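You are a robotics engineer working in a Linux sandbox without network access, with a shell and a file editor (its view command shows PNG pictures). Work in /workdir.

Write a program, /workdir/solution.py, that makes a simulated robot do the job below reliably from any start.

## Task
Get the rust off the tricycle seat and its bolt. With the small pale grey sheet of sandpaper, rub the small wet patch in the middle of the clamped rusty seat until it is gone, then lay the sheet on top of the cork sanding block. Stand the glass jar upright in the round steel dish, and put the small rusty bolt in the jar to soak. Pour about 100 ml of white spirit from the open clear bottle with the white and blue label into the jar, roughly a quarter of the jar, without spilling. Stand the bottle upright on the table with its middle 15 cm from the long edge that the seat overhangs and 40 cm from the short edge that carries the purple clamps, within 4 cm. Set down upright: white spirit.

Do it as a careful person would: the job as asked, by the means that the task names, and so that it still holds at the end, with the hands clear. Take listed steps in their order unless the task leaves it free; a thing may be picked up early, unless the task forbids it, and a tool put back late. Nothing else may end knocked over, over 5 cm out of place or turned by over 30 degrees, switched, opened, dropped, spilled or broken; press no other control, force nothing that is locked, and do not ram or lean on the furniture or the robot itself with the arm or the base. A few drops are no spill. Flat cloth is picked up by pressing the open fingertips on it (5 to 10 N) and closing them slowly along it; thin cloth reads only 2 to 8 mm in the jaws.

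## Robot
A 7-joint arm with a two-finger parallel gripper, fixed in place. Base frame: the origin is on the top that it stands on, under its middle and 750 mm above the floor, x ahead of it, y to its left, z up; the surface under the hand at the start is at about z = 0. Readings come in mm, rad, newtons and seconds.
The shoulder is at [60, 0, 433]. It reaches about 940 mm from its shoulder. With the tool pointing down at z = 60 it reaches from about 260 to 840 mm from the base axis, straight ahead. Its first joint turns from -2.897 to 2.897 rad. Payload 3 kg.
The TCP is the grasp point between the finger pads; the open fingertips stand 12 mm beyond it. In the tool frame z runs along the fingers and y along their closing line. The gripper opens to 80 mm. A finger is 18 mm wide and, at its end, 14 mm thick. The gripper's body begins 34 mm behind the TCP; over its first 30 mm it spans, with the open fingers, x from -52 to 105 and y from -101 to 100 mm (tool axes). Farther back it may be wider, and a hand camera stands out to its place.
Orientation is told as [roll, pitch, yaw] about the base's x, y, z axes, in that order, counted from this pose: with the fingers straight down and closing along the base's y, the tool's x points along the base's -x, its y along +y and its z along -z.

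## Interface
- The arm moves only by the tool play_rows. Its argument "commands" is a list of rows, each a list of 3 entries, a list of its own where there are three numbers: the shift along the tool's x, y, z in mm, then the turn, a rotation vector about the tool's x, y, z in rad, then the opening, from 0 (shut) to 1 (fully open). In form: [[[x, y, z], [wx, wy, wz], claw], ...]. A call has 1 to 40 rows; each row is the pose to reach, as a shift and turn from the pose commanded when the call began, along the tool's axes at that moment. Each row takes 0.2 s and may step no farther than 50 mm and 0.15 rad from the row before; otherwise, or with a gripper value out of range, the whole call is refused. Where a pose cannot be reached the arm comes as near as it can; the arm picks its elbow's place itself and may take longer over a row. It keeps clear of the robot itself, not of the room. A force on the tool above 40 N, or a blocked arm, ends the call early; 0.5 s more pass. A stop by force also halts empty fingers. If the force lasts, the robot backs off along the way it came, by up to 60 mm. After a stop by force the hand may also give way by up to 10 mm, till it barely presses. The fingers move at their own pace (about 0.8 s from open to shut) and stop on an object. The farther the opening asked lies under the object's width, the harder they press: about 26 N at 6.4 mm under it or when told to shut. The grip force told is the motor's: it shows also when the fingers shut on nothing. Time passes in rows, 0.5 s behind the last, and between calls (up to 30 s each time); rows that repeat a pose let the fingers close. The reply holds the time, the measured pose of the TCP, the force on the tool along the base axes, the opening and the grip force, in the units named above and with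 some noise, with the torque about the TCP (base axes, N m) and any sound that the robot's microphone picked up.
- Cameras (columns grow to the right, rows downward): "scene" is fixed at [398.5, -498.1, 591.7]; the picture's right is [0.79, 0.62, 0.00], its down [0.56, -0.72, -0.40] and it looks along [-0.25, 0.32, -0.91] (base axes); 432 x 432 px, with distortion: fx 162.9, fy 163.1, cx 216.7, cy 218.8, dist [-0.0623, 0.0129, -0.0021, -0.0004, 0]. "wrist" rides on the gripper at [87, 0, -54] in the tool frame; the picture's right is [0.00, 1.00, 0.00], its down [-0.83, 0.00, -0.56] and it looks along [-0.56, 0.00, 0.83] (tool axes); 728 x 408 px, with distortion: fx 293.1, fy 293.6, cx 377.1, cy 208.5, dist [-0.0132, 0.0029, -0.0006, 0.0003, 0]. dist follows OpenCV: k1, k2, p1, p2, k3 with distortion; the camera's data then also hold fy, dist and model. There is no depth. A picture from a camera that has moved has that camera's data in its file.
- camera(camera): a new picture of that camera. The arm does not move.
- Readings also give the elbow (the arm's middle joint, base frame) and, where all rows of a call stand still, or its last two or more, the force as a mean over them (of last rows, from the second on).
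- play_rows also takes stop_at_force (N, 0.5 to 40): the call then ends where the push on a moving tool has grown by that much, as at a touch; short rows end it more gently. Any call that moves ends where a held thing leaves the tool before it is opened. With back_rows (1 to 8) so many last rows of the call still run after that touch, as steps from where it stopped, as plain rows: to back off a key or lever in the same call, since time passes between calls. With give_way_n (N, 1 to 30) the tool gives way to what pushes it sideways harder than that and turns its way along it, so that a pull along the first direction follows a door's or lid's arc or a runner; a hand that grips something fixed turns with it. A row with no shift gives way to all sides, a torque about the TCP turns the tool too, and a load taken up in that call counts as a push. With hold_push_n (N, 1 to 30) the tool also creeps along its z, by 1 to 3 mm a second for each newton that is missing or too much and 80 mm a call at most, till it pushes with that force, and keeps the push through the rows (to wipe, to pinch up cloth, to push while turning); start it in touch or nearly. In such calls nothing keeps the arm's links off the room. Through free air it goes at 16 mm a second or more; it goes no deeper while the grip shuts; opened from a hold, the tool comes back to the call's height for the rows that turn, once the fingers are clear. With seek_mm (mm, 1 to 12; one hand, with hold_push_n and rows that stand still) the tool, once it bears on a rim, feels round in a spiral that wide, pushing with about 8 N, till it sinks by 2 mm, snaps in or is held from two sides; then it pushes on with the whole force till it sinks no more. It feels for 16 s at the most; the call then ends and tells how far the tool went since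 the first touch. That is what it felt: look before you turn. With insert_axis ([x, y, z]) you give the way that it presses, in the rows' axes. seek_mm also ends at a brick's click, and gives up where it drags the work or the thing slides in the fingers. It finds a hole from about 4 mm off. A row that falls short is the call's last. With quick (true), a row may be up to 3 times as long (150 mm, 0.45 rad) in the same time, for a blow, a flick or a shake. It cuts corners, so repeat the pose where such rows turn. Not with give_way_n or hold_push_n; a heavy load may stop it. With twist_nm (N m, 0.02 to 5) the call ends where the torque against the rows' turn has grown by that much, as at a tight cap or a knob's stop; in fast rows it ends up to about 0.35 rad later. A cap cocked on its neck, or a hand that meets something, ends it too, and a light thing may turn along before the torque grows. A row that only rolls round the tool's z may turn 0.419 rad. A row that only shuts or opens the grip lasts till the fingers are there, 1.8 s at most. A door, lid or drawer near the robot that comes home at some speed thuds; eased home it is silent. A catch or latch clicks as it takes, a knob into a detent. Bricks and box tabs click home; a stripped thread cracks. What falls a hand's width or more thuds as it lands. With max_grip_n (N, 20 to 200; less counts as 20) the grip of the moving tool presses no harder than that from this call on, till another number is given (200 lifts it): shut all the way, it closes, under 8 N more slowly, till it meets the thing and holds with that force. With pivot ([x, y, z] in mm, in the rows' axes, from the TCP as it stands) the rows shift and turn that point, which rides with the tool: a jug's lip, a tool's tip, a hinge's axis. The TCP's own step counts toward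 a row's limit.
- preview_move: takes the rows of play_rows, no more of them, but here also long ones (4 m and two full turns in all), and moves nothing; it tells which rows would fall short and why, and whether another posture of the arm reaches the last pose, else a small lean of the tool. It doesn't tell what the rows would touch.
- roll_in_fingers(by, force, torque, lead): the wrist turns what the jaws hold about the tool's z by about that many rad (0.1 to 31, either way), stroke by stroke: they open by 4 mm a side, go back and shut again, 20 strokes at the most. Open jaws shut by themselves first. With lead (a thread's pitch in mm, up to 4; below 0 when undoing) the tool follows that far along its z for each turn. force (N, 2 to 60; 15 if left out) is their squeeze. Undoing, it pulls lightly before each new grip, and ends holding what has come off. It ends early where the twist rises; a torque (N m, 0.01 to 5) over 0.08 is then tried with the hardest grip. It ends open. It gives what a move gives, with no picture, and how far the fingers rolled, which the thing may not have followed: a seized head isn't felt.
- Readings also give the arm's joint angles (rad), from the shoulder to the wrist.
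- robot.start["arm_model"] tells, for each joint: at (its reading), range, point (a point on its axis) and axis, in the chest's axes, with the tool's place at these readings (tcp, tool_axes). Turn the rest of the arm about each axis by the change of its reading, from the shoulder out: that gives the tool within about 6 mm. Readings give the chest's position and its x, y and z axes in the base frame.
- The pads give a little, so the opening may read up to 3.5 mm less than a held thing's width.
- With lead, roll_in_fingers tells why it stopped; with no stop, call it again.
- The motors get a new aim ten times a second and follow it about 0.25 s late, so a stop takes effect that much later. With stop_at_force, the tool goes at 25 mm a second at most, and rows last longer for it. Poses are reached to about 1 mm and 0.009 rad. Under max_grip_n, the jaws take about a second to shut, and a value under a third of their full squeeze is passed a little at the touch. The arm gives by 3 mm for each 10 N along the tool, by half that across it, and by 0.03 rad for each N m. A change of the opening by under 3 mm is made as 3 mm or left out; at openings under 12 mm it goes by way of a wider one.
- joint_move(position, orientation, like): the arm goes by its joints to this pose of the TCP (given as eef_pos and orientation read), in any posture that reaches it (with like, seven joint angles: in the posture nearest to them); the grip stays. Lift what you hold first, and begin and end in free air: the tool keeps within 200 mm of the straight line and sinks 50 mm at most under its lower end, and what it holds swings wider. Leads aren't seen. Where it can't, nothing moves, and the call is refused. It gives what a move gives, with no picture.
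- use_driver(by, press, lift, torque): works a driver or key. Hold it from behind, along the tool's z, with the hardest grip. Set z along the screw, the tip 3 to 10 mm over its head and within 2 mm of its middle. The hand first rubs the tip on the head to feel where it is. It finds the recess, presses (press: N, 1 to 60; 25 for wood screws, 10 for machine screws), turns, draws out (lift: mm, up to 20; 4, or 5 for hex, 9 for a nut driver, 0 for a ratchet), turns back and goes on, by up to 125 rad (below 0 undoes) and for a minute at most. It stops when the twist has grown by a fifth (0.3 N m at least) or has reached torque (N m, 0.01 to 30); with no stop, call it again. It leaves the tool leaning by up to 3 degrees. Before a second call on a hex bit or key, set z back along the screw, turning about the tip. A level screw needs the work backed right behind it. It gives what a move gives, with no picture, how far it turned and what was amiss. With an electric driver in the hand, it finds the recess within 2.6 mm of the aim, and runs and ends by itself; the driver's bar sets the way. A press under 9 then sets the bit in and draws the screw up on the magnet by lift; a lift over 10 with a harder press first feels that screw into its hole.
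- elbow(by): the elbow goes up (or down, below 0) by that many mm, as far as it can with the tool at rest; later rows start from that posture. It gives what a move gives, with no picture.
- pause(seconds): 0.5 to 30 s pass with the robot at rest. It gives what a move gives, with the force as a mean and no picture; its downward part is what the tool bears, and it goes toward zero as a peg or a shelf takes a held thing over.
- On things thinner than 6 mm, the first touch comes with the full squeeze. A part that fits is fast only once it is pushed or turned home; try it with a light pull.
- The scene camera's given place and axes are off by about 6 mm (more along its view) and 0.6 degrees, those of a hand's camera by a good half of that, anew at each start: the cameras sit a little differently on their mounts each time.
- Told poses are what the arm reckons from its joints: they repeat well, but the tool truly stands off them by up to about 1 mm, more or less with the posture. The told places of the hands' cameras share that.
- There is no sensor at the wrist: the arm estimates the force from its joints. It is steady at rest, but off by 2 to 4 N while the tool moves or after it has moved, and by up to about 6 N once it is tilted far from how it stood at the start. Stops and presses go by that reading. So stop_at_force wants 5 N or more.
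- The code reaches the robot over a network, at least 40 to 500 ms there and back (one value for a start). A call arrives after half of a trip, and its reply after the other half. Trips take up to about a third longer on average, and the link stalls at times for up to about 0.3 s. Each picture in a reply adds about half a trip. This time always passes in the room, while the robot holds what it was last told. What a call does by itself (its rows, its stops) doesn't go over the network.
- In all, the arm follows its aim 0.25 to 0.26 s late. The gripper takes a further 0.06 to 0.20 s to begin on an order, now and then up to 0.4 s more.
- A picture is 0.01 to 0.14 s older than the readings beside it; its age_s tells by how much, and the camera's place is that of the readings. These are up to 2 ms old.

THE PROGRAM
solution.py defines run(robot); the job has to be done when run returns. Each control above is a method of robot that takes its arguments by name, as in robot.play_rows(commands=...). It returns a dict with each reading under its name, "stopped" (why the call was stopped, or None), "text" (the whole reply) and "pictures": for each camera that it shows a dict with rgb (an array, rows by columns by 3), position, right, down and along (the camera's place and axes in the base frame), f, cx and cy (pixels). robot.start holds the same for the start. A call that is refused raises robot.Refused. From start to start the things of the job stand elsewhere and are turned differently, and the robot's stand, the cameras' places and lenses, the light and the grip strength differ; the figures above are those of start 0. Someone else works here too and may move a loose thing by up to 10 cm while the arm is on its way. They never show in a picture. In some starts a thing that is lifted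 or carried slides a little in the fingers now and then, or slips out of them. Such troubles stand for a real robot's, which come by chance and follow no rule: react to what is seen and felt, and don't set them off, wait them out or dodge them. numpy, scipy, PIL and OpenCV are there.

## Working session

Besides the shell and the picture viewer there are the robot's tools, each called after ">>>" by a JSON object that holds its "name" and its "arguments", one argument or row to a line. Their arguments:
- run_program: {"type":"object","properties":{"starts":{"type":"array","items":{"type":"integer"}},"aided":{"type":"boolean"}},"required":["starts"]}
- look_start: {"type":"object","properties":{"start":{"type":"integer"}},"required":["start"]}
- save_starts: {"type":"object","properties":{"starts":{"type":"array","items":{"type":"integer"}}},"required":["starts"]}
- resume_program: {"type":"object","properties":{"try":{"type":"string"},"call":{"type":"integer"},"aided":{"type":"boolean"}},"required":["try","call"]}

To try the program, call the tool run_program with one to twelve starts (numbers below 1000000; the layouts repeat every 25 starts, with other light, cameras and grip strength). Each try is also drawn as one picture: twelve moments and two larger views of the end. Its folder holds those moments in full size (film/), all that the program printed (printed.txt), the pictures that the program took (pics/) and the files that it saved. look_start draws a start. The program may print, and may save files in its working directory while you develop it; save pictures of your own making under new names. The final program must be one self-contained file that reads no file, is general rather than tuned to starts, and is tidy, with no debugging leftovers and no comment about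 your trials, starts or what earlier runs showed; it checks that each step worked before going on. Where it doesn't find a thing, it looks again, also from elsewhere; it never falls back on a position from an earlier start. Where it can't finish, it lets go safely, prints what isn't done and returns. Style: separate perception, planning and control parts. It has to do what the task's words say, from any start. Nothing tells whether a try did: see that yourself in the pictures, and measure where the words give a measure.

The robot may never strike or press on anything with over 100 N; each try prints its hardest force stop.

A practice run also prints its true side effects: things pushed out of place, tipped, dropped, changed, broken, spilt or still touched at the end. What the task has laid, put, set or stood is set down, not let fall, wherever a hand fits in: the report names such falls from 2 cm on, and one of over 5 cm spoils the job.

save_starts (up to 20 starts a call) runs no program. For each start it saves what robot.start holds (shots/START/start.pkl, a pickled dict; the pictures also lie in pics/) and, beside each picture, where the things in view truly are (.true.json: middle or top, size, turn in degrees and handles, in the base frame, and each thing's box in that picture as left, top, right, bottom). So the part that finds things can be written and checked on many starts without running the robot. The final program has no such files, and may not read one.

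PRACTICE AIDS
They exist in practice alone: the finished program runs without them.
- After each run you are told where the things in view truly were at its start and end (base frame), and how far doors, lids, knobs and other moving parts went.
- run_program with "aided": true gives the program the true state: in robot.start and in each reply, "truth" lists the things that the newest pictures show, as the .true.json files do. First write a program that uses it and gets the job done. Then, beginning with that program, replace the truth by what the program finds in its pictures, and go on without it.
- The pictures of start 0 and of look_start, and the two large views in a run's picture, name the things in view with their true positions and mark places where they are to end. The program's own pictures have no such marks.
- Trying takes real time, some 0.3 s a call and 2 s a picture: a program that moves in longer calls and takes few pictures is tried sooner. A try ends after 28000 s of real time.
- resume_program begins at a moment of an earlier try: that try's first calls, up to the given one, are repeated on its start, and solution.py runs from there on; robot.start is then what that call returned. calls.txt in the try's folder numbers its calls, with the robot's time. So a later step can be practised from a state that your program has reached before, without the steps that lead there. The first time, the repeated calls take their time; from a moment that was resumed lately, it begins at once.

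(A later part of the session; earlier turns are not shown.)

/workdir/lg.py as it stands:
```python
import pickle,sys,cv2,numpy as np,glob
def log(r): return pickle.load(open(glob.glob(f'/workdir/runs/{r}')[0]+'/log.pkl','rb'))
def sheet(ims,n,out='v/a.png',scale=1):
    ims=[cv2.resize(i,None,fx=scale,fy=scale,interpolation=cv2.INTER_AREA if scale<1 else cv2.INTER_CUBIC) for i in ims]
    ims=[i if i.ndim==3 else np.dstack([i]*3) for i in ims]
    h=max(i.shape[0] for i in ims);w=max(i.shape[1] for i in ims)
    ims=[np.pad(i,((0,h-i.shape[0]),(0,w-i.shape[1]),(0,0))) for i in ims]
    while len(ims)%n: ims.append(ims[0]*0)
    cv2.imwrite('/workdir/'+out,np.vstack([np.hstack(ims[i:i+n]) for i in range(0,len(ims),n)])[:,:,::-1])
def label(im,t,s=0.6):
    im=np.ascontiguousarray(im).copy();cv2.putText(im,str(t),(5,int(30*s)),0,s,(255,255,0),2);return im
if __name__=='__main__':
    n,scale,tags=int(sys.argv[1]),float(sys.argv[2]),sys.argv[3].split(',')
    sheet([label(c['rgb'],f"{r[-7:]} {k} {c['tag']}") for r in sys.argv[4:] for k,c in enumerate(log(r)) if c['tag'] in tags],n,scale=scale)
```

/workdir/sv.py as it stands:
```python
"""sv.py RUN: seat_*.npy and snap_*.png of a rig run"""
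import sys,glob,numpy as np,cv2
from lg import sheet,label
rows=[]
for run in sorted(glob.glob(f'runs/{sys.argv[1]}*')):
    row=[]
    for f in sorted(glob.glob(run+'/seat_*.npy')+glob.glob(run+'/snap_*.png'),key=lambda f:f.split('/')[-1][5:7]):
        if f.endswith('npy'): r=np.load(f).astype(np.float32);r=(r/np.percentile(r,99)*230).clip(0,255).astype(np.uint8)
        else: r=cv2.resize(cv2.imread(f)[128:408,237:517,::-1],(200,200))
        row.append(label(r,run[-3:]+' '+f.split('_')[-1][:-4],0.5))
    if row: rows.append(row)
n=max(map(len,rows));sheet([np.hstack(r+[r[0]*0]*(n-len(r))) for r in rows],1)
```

>>> {"name": "run_program", "arguments": {
  "starts": [143,168,193,218,243],
  "aided": true
}}

```text
start 143: the program ran to its end; ended at 237 s after 45 calls; force stops 0; side effects: sandpaper is still touched; picture: runs/080_start143/film.png
truly, at the start (base frame, mm): sandpaper middle [380.0, 270.0, 1.0], its own corners [[352.0, 307.0, 0.0], [371.0, 225.0, 0.0], [408.0, 233.0, 0.0], [389.0, 315.0, 0.0]], 100% lying open; sanding block middle [608.0, 259.0, 15.0], turned -113.0 degrees; glass jar middle [267.0, 430.0, 50.0], turned 8.0 degrees; steel parts dish middle [187.0, 169.0, 21.0], turned 94.0 degrees; rusty bolt middle [323.0, 208.0, 15.0], turned 168.0 degrees; white spirit bottle middle [533.0, 110.0, 122.0], turned -97.0 degrees; work table top [380.0, -170.0, 0.0], turned -90.0 degrees
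truly, at the end (base frame, mm): sandpaper middle [643.0, 414.0, 96.0], its own corners [[654.0, 445.0, 101.0], [615.0, 418.0, 107.0], [628.0, 395.0, 79.0], [664.0, 424.0, 71.0]], 49% lying open; sanding block middle [608.0, 259.0, 15.0], turned -113.0 degrees; glass jar middle [267.0, 430.0, 50.0], turned 8.0 degrees; steel parts dish middle [187.0, 169.0, 21.0], turned 94.0 degrees; white spirit bottle middle [533.0, 110.0, 122.0], turned -97.0 degrees; work table top [380.0, -170.0, 0.0], turned -90.0 degrees; tricycle seat middle [594.0, 450.0, 8.0], turned -90.0 degrees; corner bar clamp middle [631.0, 551.0, -112.0], turned -88.0 degrees; corner clamp release lever middle [629.0, 589.0, -40.0], turned to -0.0 degrees (shut 0.0, open 12.0); corner clamp jaw middle [629.0, 584.0, -72.0], slid to 45.6 (shut 0.0, open 195.0); side bar clamp middle [467.0, 545.0, -112.0], turned -77.0 degrees; side clamp release lever middle [458.0, 583.0, -40.0], turned to -0.0 degrees (shut 0.0, open 12.0); corner clamp trigger middle [627.0, 638.0, -93.0], turned to -0.0 degrees (shut 0.0, open 17.0); side clamp jaw middle [460.0, 577.0, -72.0], slid to 45.6 (shut 0.0, open 195.0)
truly, parts that move: corner clamp release lever turns from 0 (shut) to 12 (open) degrees: -0 at the start, -0 to -0 on the way, -0 at the end; corner clamp jaw slides from 0 (shut) to 195 (open) mm: 45.6 at the start, 45.6 to 45.6 on the way, 45.6 at the end; side clamp release lever turns from 0 (shut) to 12 (open) degrees: -0 at the start, -0 to -0 on the way, -0 at the end; corner clamp trigger turns from 0 (shut) to 17 (open) degrees: -0 at the start, -0 to -0 on the way, -0 at the end; side clamp jaw slides from 0 (shut) to 195 (open) mm: 45.6 at the start, 45.6 to 45.6 on the way, 45.6 at the end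; side clamp trigger turns from 0 (shut) to 17 (open) degrees: -0 at the start, -0 to -0 on the way, -0 at the end; lamp head turns from -30 (shut) to 30 (open) degrees: 0 at the start, 0 to 0 on the way, 0 at the end

start 168: the program ran to its end; ended at 218 s after 42 calls; force stops 0; side effects: sandpaper is still touched; picture: runs/080_start168/film.png
truly, at the start (base frame, mm): sandpaper middle [380.0, 270.0, 1.0], its own corners [[352.0, 307.0, 0.0], [371.0, 225.0, 0.0], [408.0, 233.0, 0.0], [389.0, 315.0, 0.0]], 100% lying open; sanding block middle [608.0, 259.0, 15.0], turned -113.0 degrees; glass jar middle [267.0, 430.0, 50.0], turned 8.0 degrees; steel parts dish middle [187.0, 169.0, 21.0], turned 94.0 degrees; rusty bolt middle [323.0, 208.0, 15.0], turned 168.0 degrees; white spirit bottle middle [533.0, 110.0, 122.0], turned -97.0 degrees; work table top [380.0, -170.0, 0.0], turned -90.0 degrees
truly, at the end (base frame, mm): sandpaper middle [642.0, 410.0, 96.0], its own corners [[630.0, 397.0, 73.0], [657.0, 417.0, 74.0], [644.0, 439.0, 102.0], [617.0, 419.0, 101.0]], 43% lying open; sanding block middle [608.0, 259.0, 15.0], turned -113.0 degrees; glass jar middle [267.0, 430.0, 50.0], turned 8.0 degrees; steel parts dish middle [187.0, 169.0, 21.0], turned 94.0 degrees; white spirit bottle middle [533.0, 110.0, 122.0], turned -97.0 degrees; work table top [380.0, -170.0, 0.0], turned -90.0 degrees; tricycle seat middle [594.0, 450.0, 8.0], turned -90.0 degrees; corner bar clamp middle [631.0, 551.0, -112.0], turned -88.0 degrees; corner clamp release lever middle [629.0, 589.0, -40.0], turned to -0.0 degrees (shut 0.0, open 12.0); corner clamp jaw middle [629.0, 584.0, -72.0], slid to 45.6 (shut 0.0, open 195.0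); side bar clamp middle [467.0, 545.0, -112.0], turned -77.0 degrees; side clamp release lever middle [458.0, 583.0, -40.0], turned to -0.0 degrees (shut 0.0, open 12.0); corner clamp trigger middle [627.0, 638.0, -93.0], turned to -0.0 degrees (shut 0.0, open 17.0); side clamp jaw middle [459.0, 577.0, -72.0], slid to 45.6 (shut 0.0, open 195.0); side clamp trigger middle [447.0, 630.0, -93.0], turned to -0.0 degrees (shut 0.0, open 17.0)
truly, parts that move: corner clamp release lever turns from 0 (shut) to 12 (open) degrees: -0 at the start, -0 to -0 on the way, -0 at the end; corner clamp jaw slides from 0 (shut) to 195 (open) mm: 45.6 at the start, 45.6 to 45.6 on the way, 45.6 at the end; side clamp release lever turns from 0 (shut) to 12 (open) degrees: -0 at the start, -0 to -0 on the way, -0 at the end; side clamp jaw slides from 0 (shut) to 195 (open) mm: 45.6 at the start, 45.6 to 45.6 on the way, 45.6 at the end; corner clamp trigger turns from 0 (shut) to 17 (open) degrees: -0 at the start, -0 to -0 on the way, -0 at the end; side clamp trigger turns from 0 (shut) to 17 (open) degrees: -0 at the start, -0 to -0 on the way, -0 at the end; lamp head turns from -30 (shut) to 30 (open) degrees: 0 at the start, 0 to 0 on the way, 0 at the end

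start 193: the program ran to its end; ended at 195 s after 40 calls; force stops 0; side effects: sandpaper is still touched; picture: runs/080_start193/film.png
truly, at the start (base frame, mm): sandpaper middle [380.0, 270.0, 1.0], its own corners [[352.0, 307.0, 0.0], [371.0, 225.0, 0.0], [408.0, 233.0, 0.0], [389.0, 315.0, 0.0]], 100% lying open; sanding block middle [608.0, 259.0, 15.0], turned -113.0 degrees; glass jar middle [267.0, 430.0, 50.0], turned 8.0 degrees; steel parts dish middle [187.0, 169.0, 21.0], turned 94.0 degrees; white spirit bottle middle [533.0, 110.0, 122.0], turned -97.0 degrees; work table top [380.0, -170.0, 0.0], turned -90.0 degrees; lamp head middle [515.0, -91.0, 218.0], turned to 0.0 degrees (shut -30.0, open 30.0); lamp button middle [516.0, -74.0, 145.0], slid to -0.0 (shut 0.0, open 4.0); work lamp middle [515.0, -98.0, 142.0], turned 88.0 degrees; cordless drill middle [330.0, -118.0, 146.0], turned -90.0 degrees; grey primer can cap middle [588.0, -205.0, 186.0], turned -80.0 degrees; battery pack middle [515.0, -98.0, 28.0], turned 88.0 degrees; grey primer spray can middle [588.0, -205.0, 90.0], turned -80.0 degrees; battery pack middle [330.0, -90.0, 28.0], turned -90.0 degrees
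truly, at the end (base frame, mm): sandpaper middle [642.0, 410.0, 98.0], its own corners [[645.0, 437.0, 101.0], [616.0, 421.0, 104.0], [630.0, 401.0, 75.0], [658.0, 415.0, 74.0]], 43% lying open; sanding block middle [608.0, 259.0, 15.0], turned -113.0 degrees; glass jar middle [267.0, 430.0, 50.0], turned 8.0 degrees; steel parts dish middle [187.0, 169.0, 21.0], turned 94.0 degrees; white spirit bottle middle [533.0, 110.0, 122.0], turned -97.0 degrees; work table top [380.0, -170.0, 0.0], turned -90.0 degrees; tricycle seat middle [594.0, 450.0, 8.0], turned -90.0 degrees; corner bar clamp middle [631.0, 551.0, -112.0], turned -88.0 degrees; corner clamp release lever middle [629.0, 589.0, -40.0], turned to -0.0 degrees (shut 0.0, open 12.0); corner clamp jaw middle [629.0, 584.0, -72.0], slid to 45.6 (shut 0.0, open 195.0); side bar clamp middle [467.0, 545.0, -112.0], turned -77.0 degrees; side clamp release lever middle [458.0, 583.0, -40.0], turned to -0.0 degrees (shut 0.0, open 12.0); corner clamp trigger middle [627.0, 638.0, -93.0], turned to -0.0 degrees (shut 0.0, open 17.0); side clamp jaw middle [459.0, 577.0, -72.0], slid to 45.6 (shut 0.0, open 195.0); side clamp trigger middle [447.0, 630.0, -93.0], turned to -0.0 degrees (shut 0.0, open 17.0)
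truly, parts that move: lamp head turns from -30 (shut) to 30 (open) degrees: 0 at the start, 0 to 0 on the way, 0 at the end; lamp button slides from 0 (shut) to 4 (open) mm: -0 at the start, -0 to -0 on the way, -0 at the end; corner clamp release lever turns from 0 (shut) to 12 (open) degrees: -0 at the start, -0 to -0 on the way, -0 at the end; corner clamp jaw slides from 0 (shut) to 195 (open) mm: 45.6 at the start, 45.6 to 45.6 on the way, 45.6 at the end; side clamp release lever turns from 0 (shut) to 12 (open) degrees: -0 at the start, -0 to -0 on the way, -0 at the end; corner clamp trigger turns from 0 (shut) to 17 (open) degrees: -0 at the start, -0 to -0 on the way, -0 at the end; side clamp jaw slides from 0 (shut) to 195 (open) mm: 45.6 at the start, 45.6 to 45.6 on the way, 45.6 at the end; side clamp trigger turns from 0 (shut) to 17 (open) degrees: -0 at the start, -0 to -0 on the way, -0 at the end

start 218: the program ran to its end; ended at 231 s after 44 calls; force stops 0; side effects: sandpaper is still touched; picture: runs/080_start218/film.png
truly, at the start (base frame, mm): sandpaper middle [380.0, 270.0, 1.0], its own corners [[352.0, 307.0, 0.0], [371.0, 225.0, 0.0], [408.0, 233.0, 0.0], [389.0, 315.0, 0.0]], 100% lying open; sanding block middle [608.0, 259.0, 15.0], turned -113.0 degrees; glass jar middle [267.0, 430.0, 50.0], turned 8.0 degrees; steel parts dish middle [187.0, 169.0, 21.0], turned 94.0 degrees; rusty bolt middle [323.0, 208.0, 15.0], turned 168.0 degrees; white spirit bottle middle [533.0, 110.0, 122.0], turned -97.0 degrees; work table top [380.0, -170.0, 0.0], turned -90.0 degrees; side bar clamp middle [467.0, 545.0, -112.0], turned -77.0 degrees; tricycle seat middle [594.0, 450.0, 8.0], turned -90.0 degrees
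truly, at the end (base frame, mm): sandpaper middle [642.0, 408.0, 97.0], its own corners [[645.0, 435.0, 100.0], [616.0, 418.0, 103.0], [628.0, 395.0, 76.0], [658.0, 413.0, 73.0]], 41% lying open; sanding block middle [608.0, 259.0, 15.0], turned -113.0 degrees; glass jar middle [267.0, 430.0, 50.0], turned 8.0 degrees; steel parts dish middle [187.0, 169.0, 21.0], turned 94.0 degrees; white spirit bottle middle [533.0, 110.0, 122.0], turned -97.0 degrees; work table top [380.0, -170.0, 0.0], turned -90.0 degrees; tricycle seat middle [594.0, 450.0, 8.0], turned -90.0 degrees; corner bar clamp middle [631.0, 551.0, -112.0], turned -88.0 degrees; corner clamp release lever middle [629.0, 589.0, -40.0], turned to -0.0 degrees (shut 0.0, open 12.0); corner clamp jaw middle [629.0, 584.0, -72.0], slid to 45.6 (shut 0.0, open 195.0); side bar clamp middle [467.0, 545.0, -112.0], turned -77.0 degrees; side clamp release lever middle [458.0, 583.0, -40.0], turned to -0.0 degrees (shut 0.0, open 12.0); corner clamp trigger middle [627.0, 638.0, -93.0], turned to -0.0 degrees (shut 0.0, open 17.0); side clamp jaw middle [459.0, 577.0, -72.0], slid to 45.6 (shut 0.0, open 195.0)
truly, parts that move: corner clamp release lever turns from 0 (shut) to 12 (open) degrees: -0 at the start, -0 to -0 on the way, -0 at the end; corner clamp jaw slides from 0 (shut) to 195 (open) mm: 45.6 at the start, 45.6 to 45.6 on the way, 45.6 at the end; side clamp release lever turns from 0 (shut) to 12 (open) degrees: -0 at the start, -0 to -0 on the way, -0 at the end; corner clamp trigger turns from 0 (shut) to 17 (open) degrees: -0 at the start, -0 to -0 on the way, -0 at the end; side clamp jaw slides from 0 (shut) to 195 (open) mm: 45.6 at the start, 45.6 to 45.6 on the way, 45.6 at the end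; side clamp trigger turns from 0 (shut) to 17 (open) degrees: -0 at the start, -0 to -0 on the way, -0 at the end; lamp head turns from -30 (shut) to 30 (open) degrees: 0 at the start, 0 to 0 on the way, 0 at the end

start 243: the program ran to its end; ended at 224 s after 44 calls; force stops 0; side effects: sandpaper is still touched; picture: runs/080_start243/film.png
truly, at the start (base frame, mm): sandpaper middle [380.0, 270.0, 1.0], its own corners [[352.0, 307.0, 0.0], [371.0, 225.0, 0.0], [408.0, 233.0, 0.0], [389.0, 315.0, 0.0]], 100% lying open; sanding block middle [608.0, 259.0, 15.0], turned -113.0 degrees; glass jar middle [267.0, 430.0, 50.0], turned 8.0 degrees; steel parts dish middle [187.0, 169.0, 21.0], turned 94.0 degrees; rusty bolt middle [323.0, 208.0, 15.0], turned 168.0 degrees; white spirit bottle middle [533.0, 110.0, 122.0], turned -97.0 degrees; work table top [380.0, -170.0, 0.0], turned -90.0 degrees; lamp head middle [515.0, -91.0, 218.0], turned to 0.0 degrees (shut -30.0, open 30.0); cordless drill middle [330.0, -118.0, 146.0], turned -90.0 degrees; lamp button middle [516.0, -74.0, 145.0], slid to -0.0 (shut 0.0, open 4.0); work lamp middle [515.0, -98.0, 142.0], turned 88.0 degrees
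truly, at the end (base frame, mm): sandpaper middle [641.0, 412.0, 95.0], its own corners [[645.0, 439.0, 100.0], [615.0, 420.0, 103.0], [628.0, 396.0, 76.0], [655.0, 418.0, 71.0]], 41% lying open; sanding block middle [608.0, 259.0, 15.0], turned -113.0 degrees; glass jar middle [267.0, 430.0, 50.0], turned 8.0 degrees; steel parts dish middle [187.0, 169.0, 21.0], turned 94.0 degrees; white spirit bottle middle [533.0, 110.0, 122.0], turned -97.0 degrees; tricycle seat middle [594.0, 450.0, 8.0], turned -90.0 degrees; corner bar clamp middle [631.0, 551.0, -112.0], turned -88.0 degrees; corner clamp release lever middle [629.0, 589.0, -40.0], turned to -0.0 degrees (shut 0.0, open 12.0); corner clamp jaw middle [629.0, 584.0, -72.0], slid to 45.6 (shut 0.0, open 195.0); side bar clamp middle [467.0, 545.0, -112.0], turned -77.0 degrees; side clamp release lever middle [458.0, 583.0, -40.0], turned to -0.0 degrees (shut 0.0, open 12.0); corner clamp trigger middle [627.0, 638.0, -93.0], turned to -0.0 degrees (shut 0.0, open 17.0); side clamp jaw middle [459.0, 577.0, -72.0], slid to 45.6 (shut 0.0, open 195.0); side clamp trigger middle [447.0, 630.0, -93.0], turned to -0.0 degrees (shut 0.0, open 17.0)
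truly, parts that move: lamp head turns from -30 (shut) to 30 (open) degrees: 0 at the start, 0 to 0 on the way, 0 at the end; lamp button slides from 0 (shut) to 4 (open) mm: -0 at the start, -0 to -0 on the way, -0 at the end; corner clamp release lever turns from 0 (shut) to 12 (open) degrees: -0 at the start, -0 to -0 on the way, -0 at the end; corner clamp jaw slides from 0 (shut) to 195 (open) mm: 45.6 at the start, 45.6 to 45.6 on the way, 45.6 at the end; side clamp release lever turns from 0 (shut) to 12 (open) degrees: -0 at the start, -0 to -0 on the way, -0 at the end; side clamp jaw slides from 0 (shut) to 195 (open) mm: 45.6 at the start, 45.6 to 45.6 on the way, 45.6 at the end; corner clamp trigger turns from 0 (shut) to 17 (open) degrees: -0 at the start, -0 to -0 on the way, -0 at the end; side clamp trigger turns from 0 (shut) to 17 (open) degrees: -0 at the start, -0 to -0 on the way, -0 at the end
```

```bash
cd /workdir && cp old/sol_079.py solution.py && python sv.py 080; for r in runs/080*; do echo $r; grep -v -i "^ *File\|^    " $r/dev.txt | cut -c1-140 | tail -4; done
```

```text
runs/080_start143
a 0.60 [  9. -14.]
b 0.75 [-0. -3.]
runs/080_start168
a 0.40 [ 15. -12.]
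b 0.42 [ 16. -12.]
runs/080_start193
a 0.53 [-12.  12.]
b 0.66 [ -7. -43.]
runs/080_start218
a 0.34 [13. -5.]
b 0.49 [-13.   9.]
runs/080_start243
a 0.39 [-17.  18.]
b 0.45 [-16.  18.]
```

View /workdir/v/a.png

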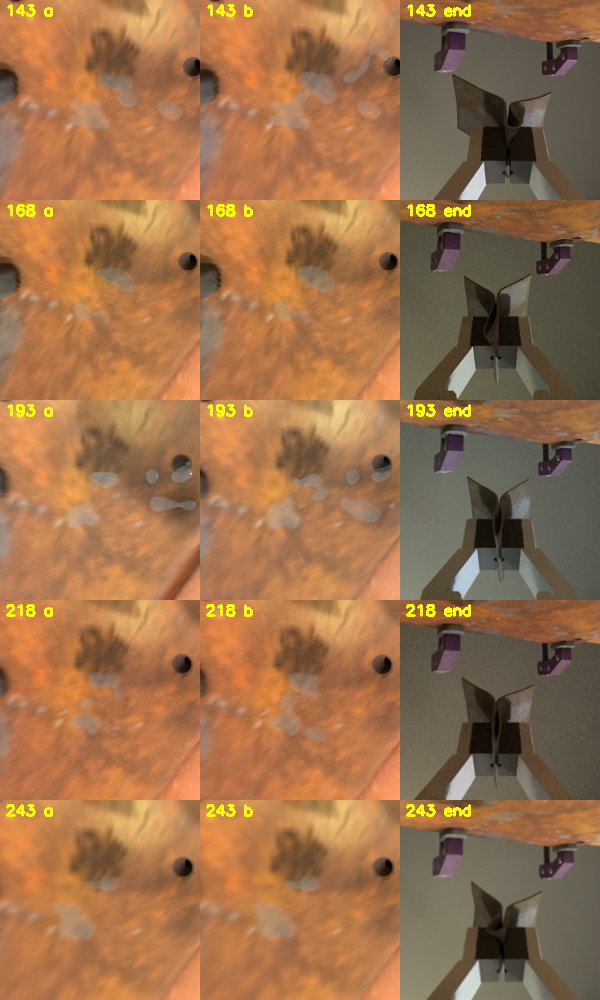

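```bash
cd /workdir && cmp solution.py old/sol_079.py && echo restored
```

```text
restored
```

>>> {"name": "run_program", "arguments": {
  "starts": [533,534,535,540,548]
}}

```text
start 533: the program ran to its end; ended at 665 s after 222 calls; force stops 0; side effects: none; picture: runs/081_start533/film.png
truly, at the start (base frame, mm): sandpaper middle [380.0, 270.0, 1.0], its own corners [[352.0, 307.0, 0.0], [371.0, 225.0, 0.0], [408.0, 233.0, 0.0], [389.0, 315.0, 0.0]], 100% lying open; sanding block middle [529.0, 287.0, 15.0], turned -30.0 degrees; glass jar middle [163.0, 320.0, 50.0], turned 25.0 degrees; steel parts dish middle [211.0, 146.0, 21.0], turned -99.0 degrees; rusty bolt middle [438.0, 260.0, 15.0], turned 88.0 degrees; white spirit bottle middle [358.0, 168.0, 122.0], turned -115.0 degrees; work table top [380.0, -170.0, 0.0], turned -90.0 degrees; side bar clamp middle [467.0, 545.0, -112.0], turned -77.0 degrees
truly, at the end (base frame, mm): sandpaper middle [526.0, 284.0, 34.0], its own corners [[483.0, 289.0, 34.0], [550.0, 249.0, 35.0], [569.0, 282.0, 36.0], [505.0, 320.0, 35.0]], 100% lying open; sanding block middle [528.0, 287.0, 15.0], turned -30.0 degrees; glass jar middle [223.0, 150.0, 64.0], turned 66.0 degrees; steel parts dish middle [212.0, 147.0, 21.0], turned -99.0 degrees; white spirit bottle middle [502.0, 156.0, 122.0], turned -110.0 degrees; work table top [380.0, -170.0, 0.0], turned -90.0 degrees; lamp head middle [515.0, -91.0, 218.0], turned to 0.0 degrees (shut -30.0, open 30.0); lamp button middle [516.0, -74.0, 145.0], slid to -0.0 (shut 0.0, open 4.0); work lamp middle [515.0, -98.0, 142.0], turned 88.0 degrees; tricycle seat middle [594.0, 450.0, 8.0], turned -90.0 degrees; cordless drill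 gear slider middle [330.0, -108.0, 238.0], slid to 0.0 (shut 0.0, open 14.0); cordless drill reversing slider middle [333.0, -99.0, 158.0], slid to 0.0 (shut 0.0, open 6.0); cordless drill middle [330.0, -118.0, 146.0], turned -90.0 degrees; battery pack middle [515.0, -98.0, 28.0], turned 88.0 degrees; battery pack middle [330.0, -90.0, 28.0], turned -90.0 degrees; side bar clamp middle [467.0, 545.0, -112.0], turned -77.0 degrees
truly, parts that move: lamp head turns from -30 (shut) to 30 (open) degrees: 0 at the start, 0 to 0 on the way, 0 at the end; cordless drill gear slider slides from 0 (shut) to 14 (open) mm: 0 at the start, 0 to 0 on the way, 0 at the end; lamp button slides from 0 (shut) to 4 (open) mm: -0 at the start, -0 to -0 on the way, -0 at the end; cordless drill reversing slider slides from 0 (shut) to 6 (open) mm: 0 at the start, 0 to 0 on the way, 0 at the end; side clamp release lever turns from 0 (shut) to 12 (open) degrees: -0 at the start, -0 to -0 on the way, -0 at the end; corner clamp release lever turns from 0 (shut) to 12 (open) degrees: -0 at the start, -0 to -0 on the way, -0 at the end; side clamp jaw slides from 0 (shut) to 195 (open) mm: 45.6 at the start, 45.6 to 45.6 on the way, 45.6 at the end; corner clamp jaw slides from 0 (shut) to 195 (open) mm: 45.6 at the start, 45.6 to 45.6 on the way, 45.6 at the end
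All steps are carried out.
Left on the seat: wet spots that the soaked sheet does not take up, about 33% of the patch's area.

start 534: the program ran to its end; ended at 402 s after 128 calls; force stops 0; side effects: none; picture: runs/081_start534/film.png
truly, at the start (base frame, mm): sandpaper middle [424.0, -113.0, 1.0], its own corners [[430.0, -67.0, 0.0], [386.0, -139.0, 0.0], [418.0, -159.0, 0.0], [463.0, -87.0, 0.0]], 100% lying open; sanding block middle [508.0, -163.0, 15.0], turned -53.0 degrees; glass jar middle [395.0, 211.0, 50.0], turned -145.0 degrees; steel parts dish middle [245.0, -136.0, 21.0], turned -131.0 degrees; rusty bolt middle [389.0, -55.0, 15.0], turned 60.0 degrees; white spirit bottle middle [339.0, -306.0, 122.0], turned 149.0 degrees; work table top [113.0, -424.0, 0.0], turned -135.0 degrees; cordless drill gear slider middle [122.0, -345.0, 238.0], slid to 0.0 (shut 0.0, open 14.0); lamp head middle [264.0, -464.0, 218.0], turned to 0.0 degrees (shut -30.0, open 30.0); lamp button middle [278.0, -452.0, 145.0], slid to -0.0 (shut 0.0, open 4.0); cordless drill middle [115.0, -352.0, 146.0], turned -135.0 degrees; cordless drill trigger middle [111.0, -356.0, 154.0], slid to -0.0 (shut 0.0, open 9.0); work lamp middle [260.0, -469.0, 142.0], turned 43.0 degrees; battery pack middle [134.0, -332.0, 28.0], turned -135.0 degrees; battery pack middle [260.0, -469.0, 28.0], turned 43.0 degrees; grey primer can cap middle [236.0, -596.0, 186.0], turned -125.0 degrees
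truly, at the end (base frame, mm): sandpaper middle [486.0, -147.0, 33.0], its own corners [[451.0, -134.0, 30.0], [491.0, -182.0, 30.0], [520.0, -158.0, 30.0], [481.0, -111.0, 30.0]], 83% lying open; sanding block middle [506.0, -160.0, 15.0], turned -53.0 degrees; glass jar middle [328.0, 177.0, 50.0], turned 165.0 degrees; steel parts dish middle [245.0, -136.0, 21.0], turned -131.0 degrees; rusty bolt middle [389.0, -55.0, 15.0], turned 60.0 degrees; white spirit bottle middle [339.0, -306.0, 122.0], turned 149.0 degrees; work table top [113.0, -424.0, 0.0], turned -135.0 degrees; side bar clamp middle [680.0, 20.0, -112.0], turned -122.0 degrees; side clamp release lever middle [701.0, 53.0, -40.0], turned to -0.0 degrees (shut 0.0, open 12.0); side clamp jaw middle [698.0, 48.0, -72.0], slid to 45.6 (shut 0.0, open 195.0)
truly, parts that move: cordless drill gear slider slides from 0 (shut) to 14 (open) mm: 0 at the start, 0 to 0 on the way, 0 at the end; lamp head turns from -30 (shut) to 30 (open) degrees: 0 at the start, 0 to 0 on the way, 0 at the end; lamp button slides from 0 (shut) to 4 (open) mm: -0 at the start, -0 to -0 on the way, -0 at the end; cordless drill trigger slides from 0 (shut) to 9 (open) mm: -0 at the start, -0 to -0 on the way, -0 at the end; cordless drill reversing slider slides from 0 (shut) to 6 (open) mm: 0 at the start, 0 to 0 on the way, 0 at the end; cordless drill wire brush turns from 0 (shut) to 360 (open) degrees: 0 at the start, 0 to 0 on the way, 0 at the end; side clamp release lever turns from 0 (shut) to 12 (open) degrees: -0 at the start, -0 to -0 on the way, -0 at the end; corner clamp release lever turns from 0 (shut) to 12 (open) degrees: -0 at the start, -0 to -0 on the way, -0 at the end
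Trouble: the hand did not come to rest where it should
Trouble: the hand did not come to rest where it should
Trouble: the hand did not come to rest where it should
Trouble: the hand did not come to rest where it should
Trouble: the hand did not come to rest where it should
Not done: standing the jar in the dish; putting the bolt in the jar; pouring the white spirit into the jar; standing the bottle at its place
Left on the seat: wet spots that the soaked sheet does not take up, about 49% of the patch's area.

start 535: the program ran to its end; ended at 619 s after 191 calls; force stops 0; side effects: none; picture: runs/081_start535/film.png
truly, at the start (base frame, mm): sandpaper middle [380.0, -130.0, 1.0], its own corners [[352.0, -93.0, 0.0], [371.0, -175.0, 0.0], [408.0, -167.0, 0.0], [389.0, -85.0, 0.0]], 100% lying open; sanding block middle [586.0, -142.0, 15.0], turned -24.0 degrees; glass jar middle [354.0, 0.0, 50.0], turned 33.0 degrees; steel parts dish middle [169.0, -255.0, 21.0], turned 99.0 degrees; rusty bolt middle [461.0, -82.0, 15.0], turned 98.0 degrees; white spirit bottle middle [386.0, -334.0, 122.0], turned 90.0 degrees; work table top [380.0, -570.0, 0.0], turned -90.0 degrees; side bar clamp middle [467.0, 145.0, -112.0], turned -77.0 degrees; side clamp release lever middle [458.0, 183.0, -40.0], turned to -0.0 degrees (shut 0.0, open 12.0); tricycle seat middle [594.0, 50.0, 8.0], turned -90.0 degrees
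truly, at the end (base frame, mm): sandpaper middle [561.0, -137.0, 33.0], its own corners [[524.0, -142.0, 30.0], [579.0, -166.0, 31.0], [594.0, -131.0, 30.0], [539.0, -107.0, 30.0]], 87% lying open; sanding block middle [580.0, -139.0, 15.0], turned -24.0 degrees; glass jar middle [173.0, -256.0, 64.0], turned -24.0 degrees; steel parts dish middle [169.0, -255.0, 21.0], turned 99.0 degrees; white spirit bottle middle [504.0, -250.0, 122.0], turned 60.0 degrees; work table top [380.0, -570.0, 0.0], turned -90.0 degrees; lamp head middle [515.0, -491.0, 218.0], turned to 0.0 degrees (shut -30.0, open 30.0); lamp button middle [516.0, -474.0, 145.0], slid to -0.0 (shut 0.0, open 4.0); work lamp middle [515.0, -498.0, 142.0], turned 88.0 degrees; tricycle seat middle [594.0, 50.0, 8.0], turned -90.0 degrees; cordless drill gear slider middle [330.0, -508.0, 238.0], slid to 0.0 (shut 0.0, open 14.0); cordless drill reversing slider middle [333.0, -499.0, 158.0], slid to 0.0 (shut 0.0, open 6.0); battery pack middle [515.0, -498.0, 28.0], turned 88.0 degrees; cordless drill middle [330.0, -518.0, 146.0], turned -90.0 degrees; grey primer can cap middle [588.0, -605.0, 186.0], turned -80.0 degrees
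truly, parts that move: side clamp release lever turns from 0 (shut) to 12 (open) degrees: -0 at the start, -0 to -0 on the way, -0 at the end; cordless drill gear slider slides from 0 (shut) to 14 (open) mm: 0 at the start, 0 to 0 on the way, 0 at the end; lamp head turns from -30 (shut) to 30 (open) degrees: 0 at the start, 0 to 0 on the way, 0 at the end; lamp button slides from 0 (shut) to 4 (open) mm: -0 at the start, -0 to -0 on the way, -0 at the end; side clamp jaw slides from 0 (shut) to 195 (open) mm: 45.6 at the start, 45.6 to 45.6 on the way, 45.6 at the end; corner clamp jaw slides from 0 (shut) to 195 (open) mm: 45.6 at the start, 45.6 to 45.6 on the way, 45.6 at the end; corner clamp release lever turns from 0 (shut) to 12 (open) degrees: -0 at the start, -0 to -0 on the way, -0 at the end; side clamp trigger turns from 0 (shut) to 17 (open) degrees: -0 at the start, -0 to -0 on the way, -0 at the end
All steps are carried out.
Left on the seat: wet spots that the soaked sheet does not take up, about 34% of the patch's area.

start 540: the program ran to its end; ended at 563 s after 191 calls; force stops 0; side effects: none; picture: runs/081_start540/film.png
truly, at the start (base frame, mm): sandpaper middle [380.0, 370.0, 1.0], its own corners [[352.0, 407.0, 0.0], [371.0, 325.0, 0.0], [408.0, 333.0, 0.0], [389.0, 415.0, 0.0]], 100% lying open; sanding block middle [500.0, 373.0, 15.0], turned -31.0 degrees; glass jar middle [153.0, 281.0, 50.0], turned 100.0 degrees; steel parts dish middle [319.0, 196.0, 21.0], turned -79.0 degrees; rusty bolt middle [298.0, 395.0, 15.0], turned -125.0 degrees; white spirit bottle middle [540.0, 224.0, 122.0], turned -142.0 degrees; work table top [380.0, -70.0, 0.0], turned -90.0 degrees
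truly, at the end (base frame, mm): glass jar middle [317.0, 194.0, 64.0], turned 82.0 degrees; steel parts dish middle [319.0, 196.0, 21.0], turned -79.0 degrees; white spirit bottle middle [499.0, 255.0, 122.0], turned -172.0 degrees; work table top [380.0, -70.0, 0.0], turned -90.0 degrees; lamp head middle [515.0, 9.0, 218.0], turned to 0.0 degrees (shut -30.0, open 30.0); lamp button middle [516.0, 26.0, 145.0], slid to -0.0 (shut 0.0, open 4.0); cordless drill gear slider middle [330.0, -8.0, 238.0], slid to 0.0 (shut 0.0, open 14.0); work lamp middle [515.0, 2.0, 142.0], turned 88.0 degrees; cordless drill reversing slider middle [333.0, 1.0, 158.0], slid to 0.0 (shut 0.0, open 6.0); tricycle seat middle [594.0, 550.0, 8.0], turned -90.0 degrees; cordless drill middle [330.0, -18.0, 146.0], turned -90.0 degrees; battery pack middle [515.0, 2.0, 28.0], turned 88.0 degrees; battery pack middle [330.0, 10.0, 28.0], turned -90.0 degrees; side bar clamp middle [467.0, 645.0, -112.0], turned -77.0 degrees
truly, parts that move: lamp head turns from -30 (shut) to 30 (open) degrees: 0 at the start, 0 to 0 on the way, 0 at the end; cordless drill gear slider slides from 0 (shut) to 14 (open) mm: 0 at the start, 0 to 0 on the way, 0 at the end; lamp button slides from 0 (shut) to 4 (open) mm: -0 at the start, -0 to -0 on the way, -0 at the end; cordless drill reversing slider slides from 0 (shut) to 6 (open) mm: 0 at the start, 0 to 0 on the way, 0 at the end; cordless drill wire brush turns from 0 (shut) to 360 (open) degrees: 0 at the start, 0 to 0 on the way, 0 at the end; side clamp release lever turns from 0 (shut) to 12 (open) degrees: -0 at the start, -0 to -0 on the way, -0 at the end; corner clamp release lever turns from 0 (shut) to 12 (open) degrees: -0 at the start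, -0 to -0 on the way, -0 at the end; side clamp jaw slides from 0 (shut) to 195 (open) mm: 45.6 at the start, 45.6 to 45.6 on the way, 45.6 at the end
All steps are carried out.
Left on the seat: wet spots that the soaked sheet does not take up, about 41% of the patch's area.

start 548: the program ran to its end; ended at 546 s after 187 calls; force stops 0; side effects: none; picture: runs/081_start548/film.png
truly, at the start (base frame, mm): sandpaper middle [389.0, -148.0, 1.0], its own corners [[395.0, -103.0, 0.0], [351.0, -174.0, 0.0], [383.0, -194.0, 0.0], [427.0, -123.0, 0.0]], 100% lying open; sanding block middle [494.0, -297.0, 15.0], turned 137.0 degrees; glass jar middle [366.0, -18.0, 50.0], turned -140.0 degrees; steel parts dish middle [202.0, -137.0, 21.0], turned -40.0 degrees; rusty bolt middle [418.0, -98.0, 15.0], turned -127.0 degrees; white spirit bottle middle [265.0, -322.0, 122.0], turned 136.0 degrees; work table top [78.0, -460.0, 0.0], turned -135.0 degrees
truly, at the end (base frame, mm): sandpaper middle [500.0, -307.0, 34.0], its own corners [[461.0, -296.0, 30.0], [513.0, -344.0, 30.0], [540.0, -317.0, 31.0], [487.0, -269.0, 30.0]], 92% lying open; sanding block middle [495.0, -298.0, 15.0], turned 137.0 degrees; glass jar middle [213.0, -144.0, 64.0], turned -123.0 degrees; steel parts dish middle [202.0, -137.0, 21.0], turned -40.0 degrees; white spirit bottle middle [387.0, -315.0, 122.0], turned 166.0 degrees; work table top [78.0, -460.0, 0.0], turned -135.0 degrees; lamp head middle [229.0, -500.0, 218.0], turned to 0.0 degrees (shut -30.0, open 30.0); lamp button middle [242.0, -487.0, 145.0], slid to -0.0 (shut 0.0, open 4.0); work lamp middle [224.0, -504.0, 142.0], turned 43.0 degrees; tricycle seat middle [668.0,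 -173.0, 8.0], turned -135.0 degrees; cordless drill gear slider middle [86.0, -380.0, 238.0], slid to 0.0 (shut 0.0, open 14.0); cordless drill reversing slider middle [95.0, -376.0, 158.0], slid to 0.0 (shut 0.0, open 6.0); cordless drill middle [80.0, -387.0, 146.0], turned -135.0 degrees; battery pack middle [224.0, -504.0, 28.0], turned 43.0 degrees; grey primer can cap middle [200.0, -631.0, 186.0], turned -125.0 degrees; battery pack middle [99.0, -368.0, 28.0], turned -135.0 degrees
truly, parts that move: lamp head turns from -30 (shut) to 30 (open) degrees: 0 at the start, 0 to 0 on the way, 0 at the end; cordless drill gear slider slides from 0 (shut) to 14 (open) mm: 0 at the start, 0 to 0 on the way, 0 at the end; cordless drill wire brush turns from 0 (shut) to 360 (open) degrees: 0 at the start, 0 to 0 on the way, 0 at the end; side clamp release lever turns from 0 (shut) to 12 (open) degrees: -0 at the start, -0 to -0 on the way, -0 at the end; corner clamp release lever turns from 0 (shut) to 12 (open) degrees: -0 at the start, -0 to -0 on the way, -0 at the end; side clamp jaw slides from 0 (shut) to 195 (open) mm: 45.6 at the start, 45.6 to 45.6 on the way, 45.6 at the end; corner clamp jaw slides from 0 (shut) to 195 (open) mm: 45.6 at the start, 45.6 to 45.6 on the way, 45.6 at the end; side clamp trigger turns from 0 (shut) to 17 (open) degrees: -0 at the start, -0 to -0 on the way, -0 at the end
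All steps are carried out.
Left on the seat: wet spots that the soaked sheet does not take up, about 43% of the patch's area.
```

```bash
cd /workdir; sed -n '72,128p' runs/081_start534/calls.txt | cut -c1-260; ls runs/081_start534/pics | grep png | tail -22 | tr '\n' ' '
```

```text
72 233.6 s play_rows
73 235.4 s play_rows
74 238.6 s play_rows
75 238.9 s camera
76 243.6 s play_rows
77 243.9 s camera
78 247.3 s play_rows
79 250.9 s play_rows
80 256.5 s play_rows
81 257.9 s play_rows
82 259.6 s play_rows
83 259.9 s camera
84 261.6 s camera
85 286.2 s play_rows
86 310.7 s play_rows
87 311.0 s camera
88 313.2 s play_rows
89 315.3 s play_rows
90 316.3 s play_rows
91 317.5 s play_rows
92 319.1 s play_rows
93 323.2 s play_rows
94 323.5 s camera
95 326.5 s play_rows
96 329.4 s play_rows
97 330.7 s play_rows
98 332.5 s play_rows
99 335.1 s play_rows
100 335.4 s camera
101 338.4 s play_rows
102 341.3 s play_rows
103 342.7 s play_rows
104 344.5 s play_rows
105 350.1 s play_rows
106 350.4 s camera
107 353.4 s play_rows
108 356.1 s play_rows
109 357.6 s play_rows
110 359.3 s play_rows
111 361.9 s play_rows
112 362.2 s camera
113 365.3 s play_rows
114 367.9 s play_rows
115 369.2 s play_rows
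116 371.0 s play_rows
117 373.6 s play_rows
118 373.9 s camera
119 376.9 s play_rows
120 379.5 s play_rows
121 381.1 s play_rows
122 383.0 s play_rows
123 389.2 s play_rows
124 392.0 s play_rows
125 396.5 s play_rows
126 398.0 s play_rows
127 399.6 s play_rows
128 401.4 s play_rows
045_wrist.png 047_wrist.png 049_wrist.png 052_wrist.png 057_wrist.png 059_wrist.png 062_wrist.png 064_wrist.png 066_wrist.png 069_wrist.png 072_wrist.png 076_wrist.png 095_wrist.png 097_wrist.png 104_wrist.png 105_wrist.png 110_wrist.png 117_wrist.png 124_wrist.png 131_wrist.png 137_wrist.png 144_wrist.png 
```

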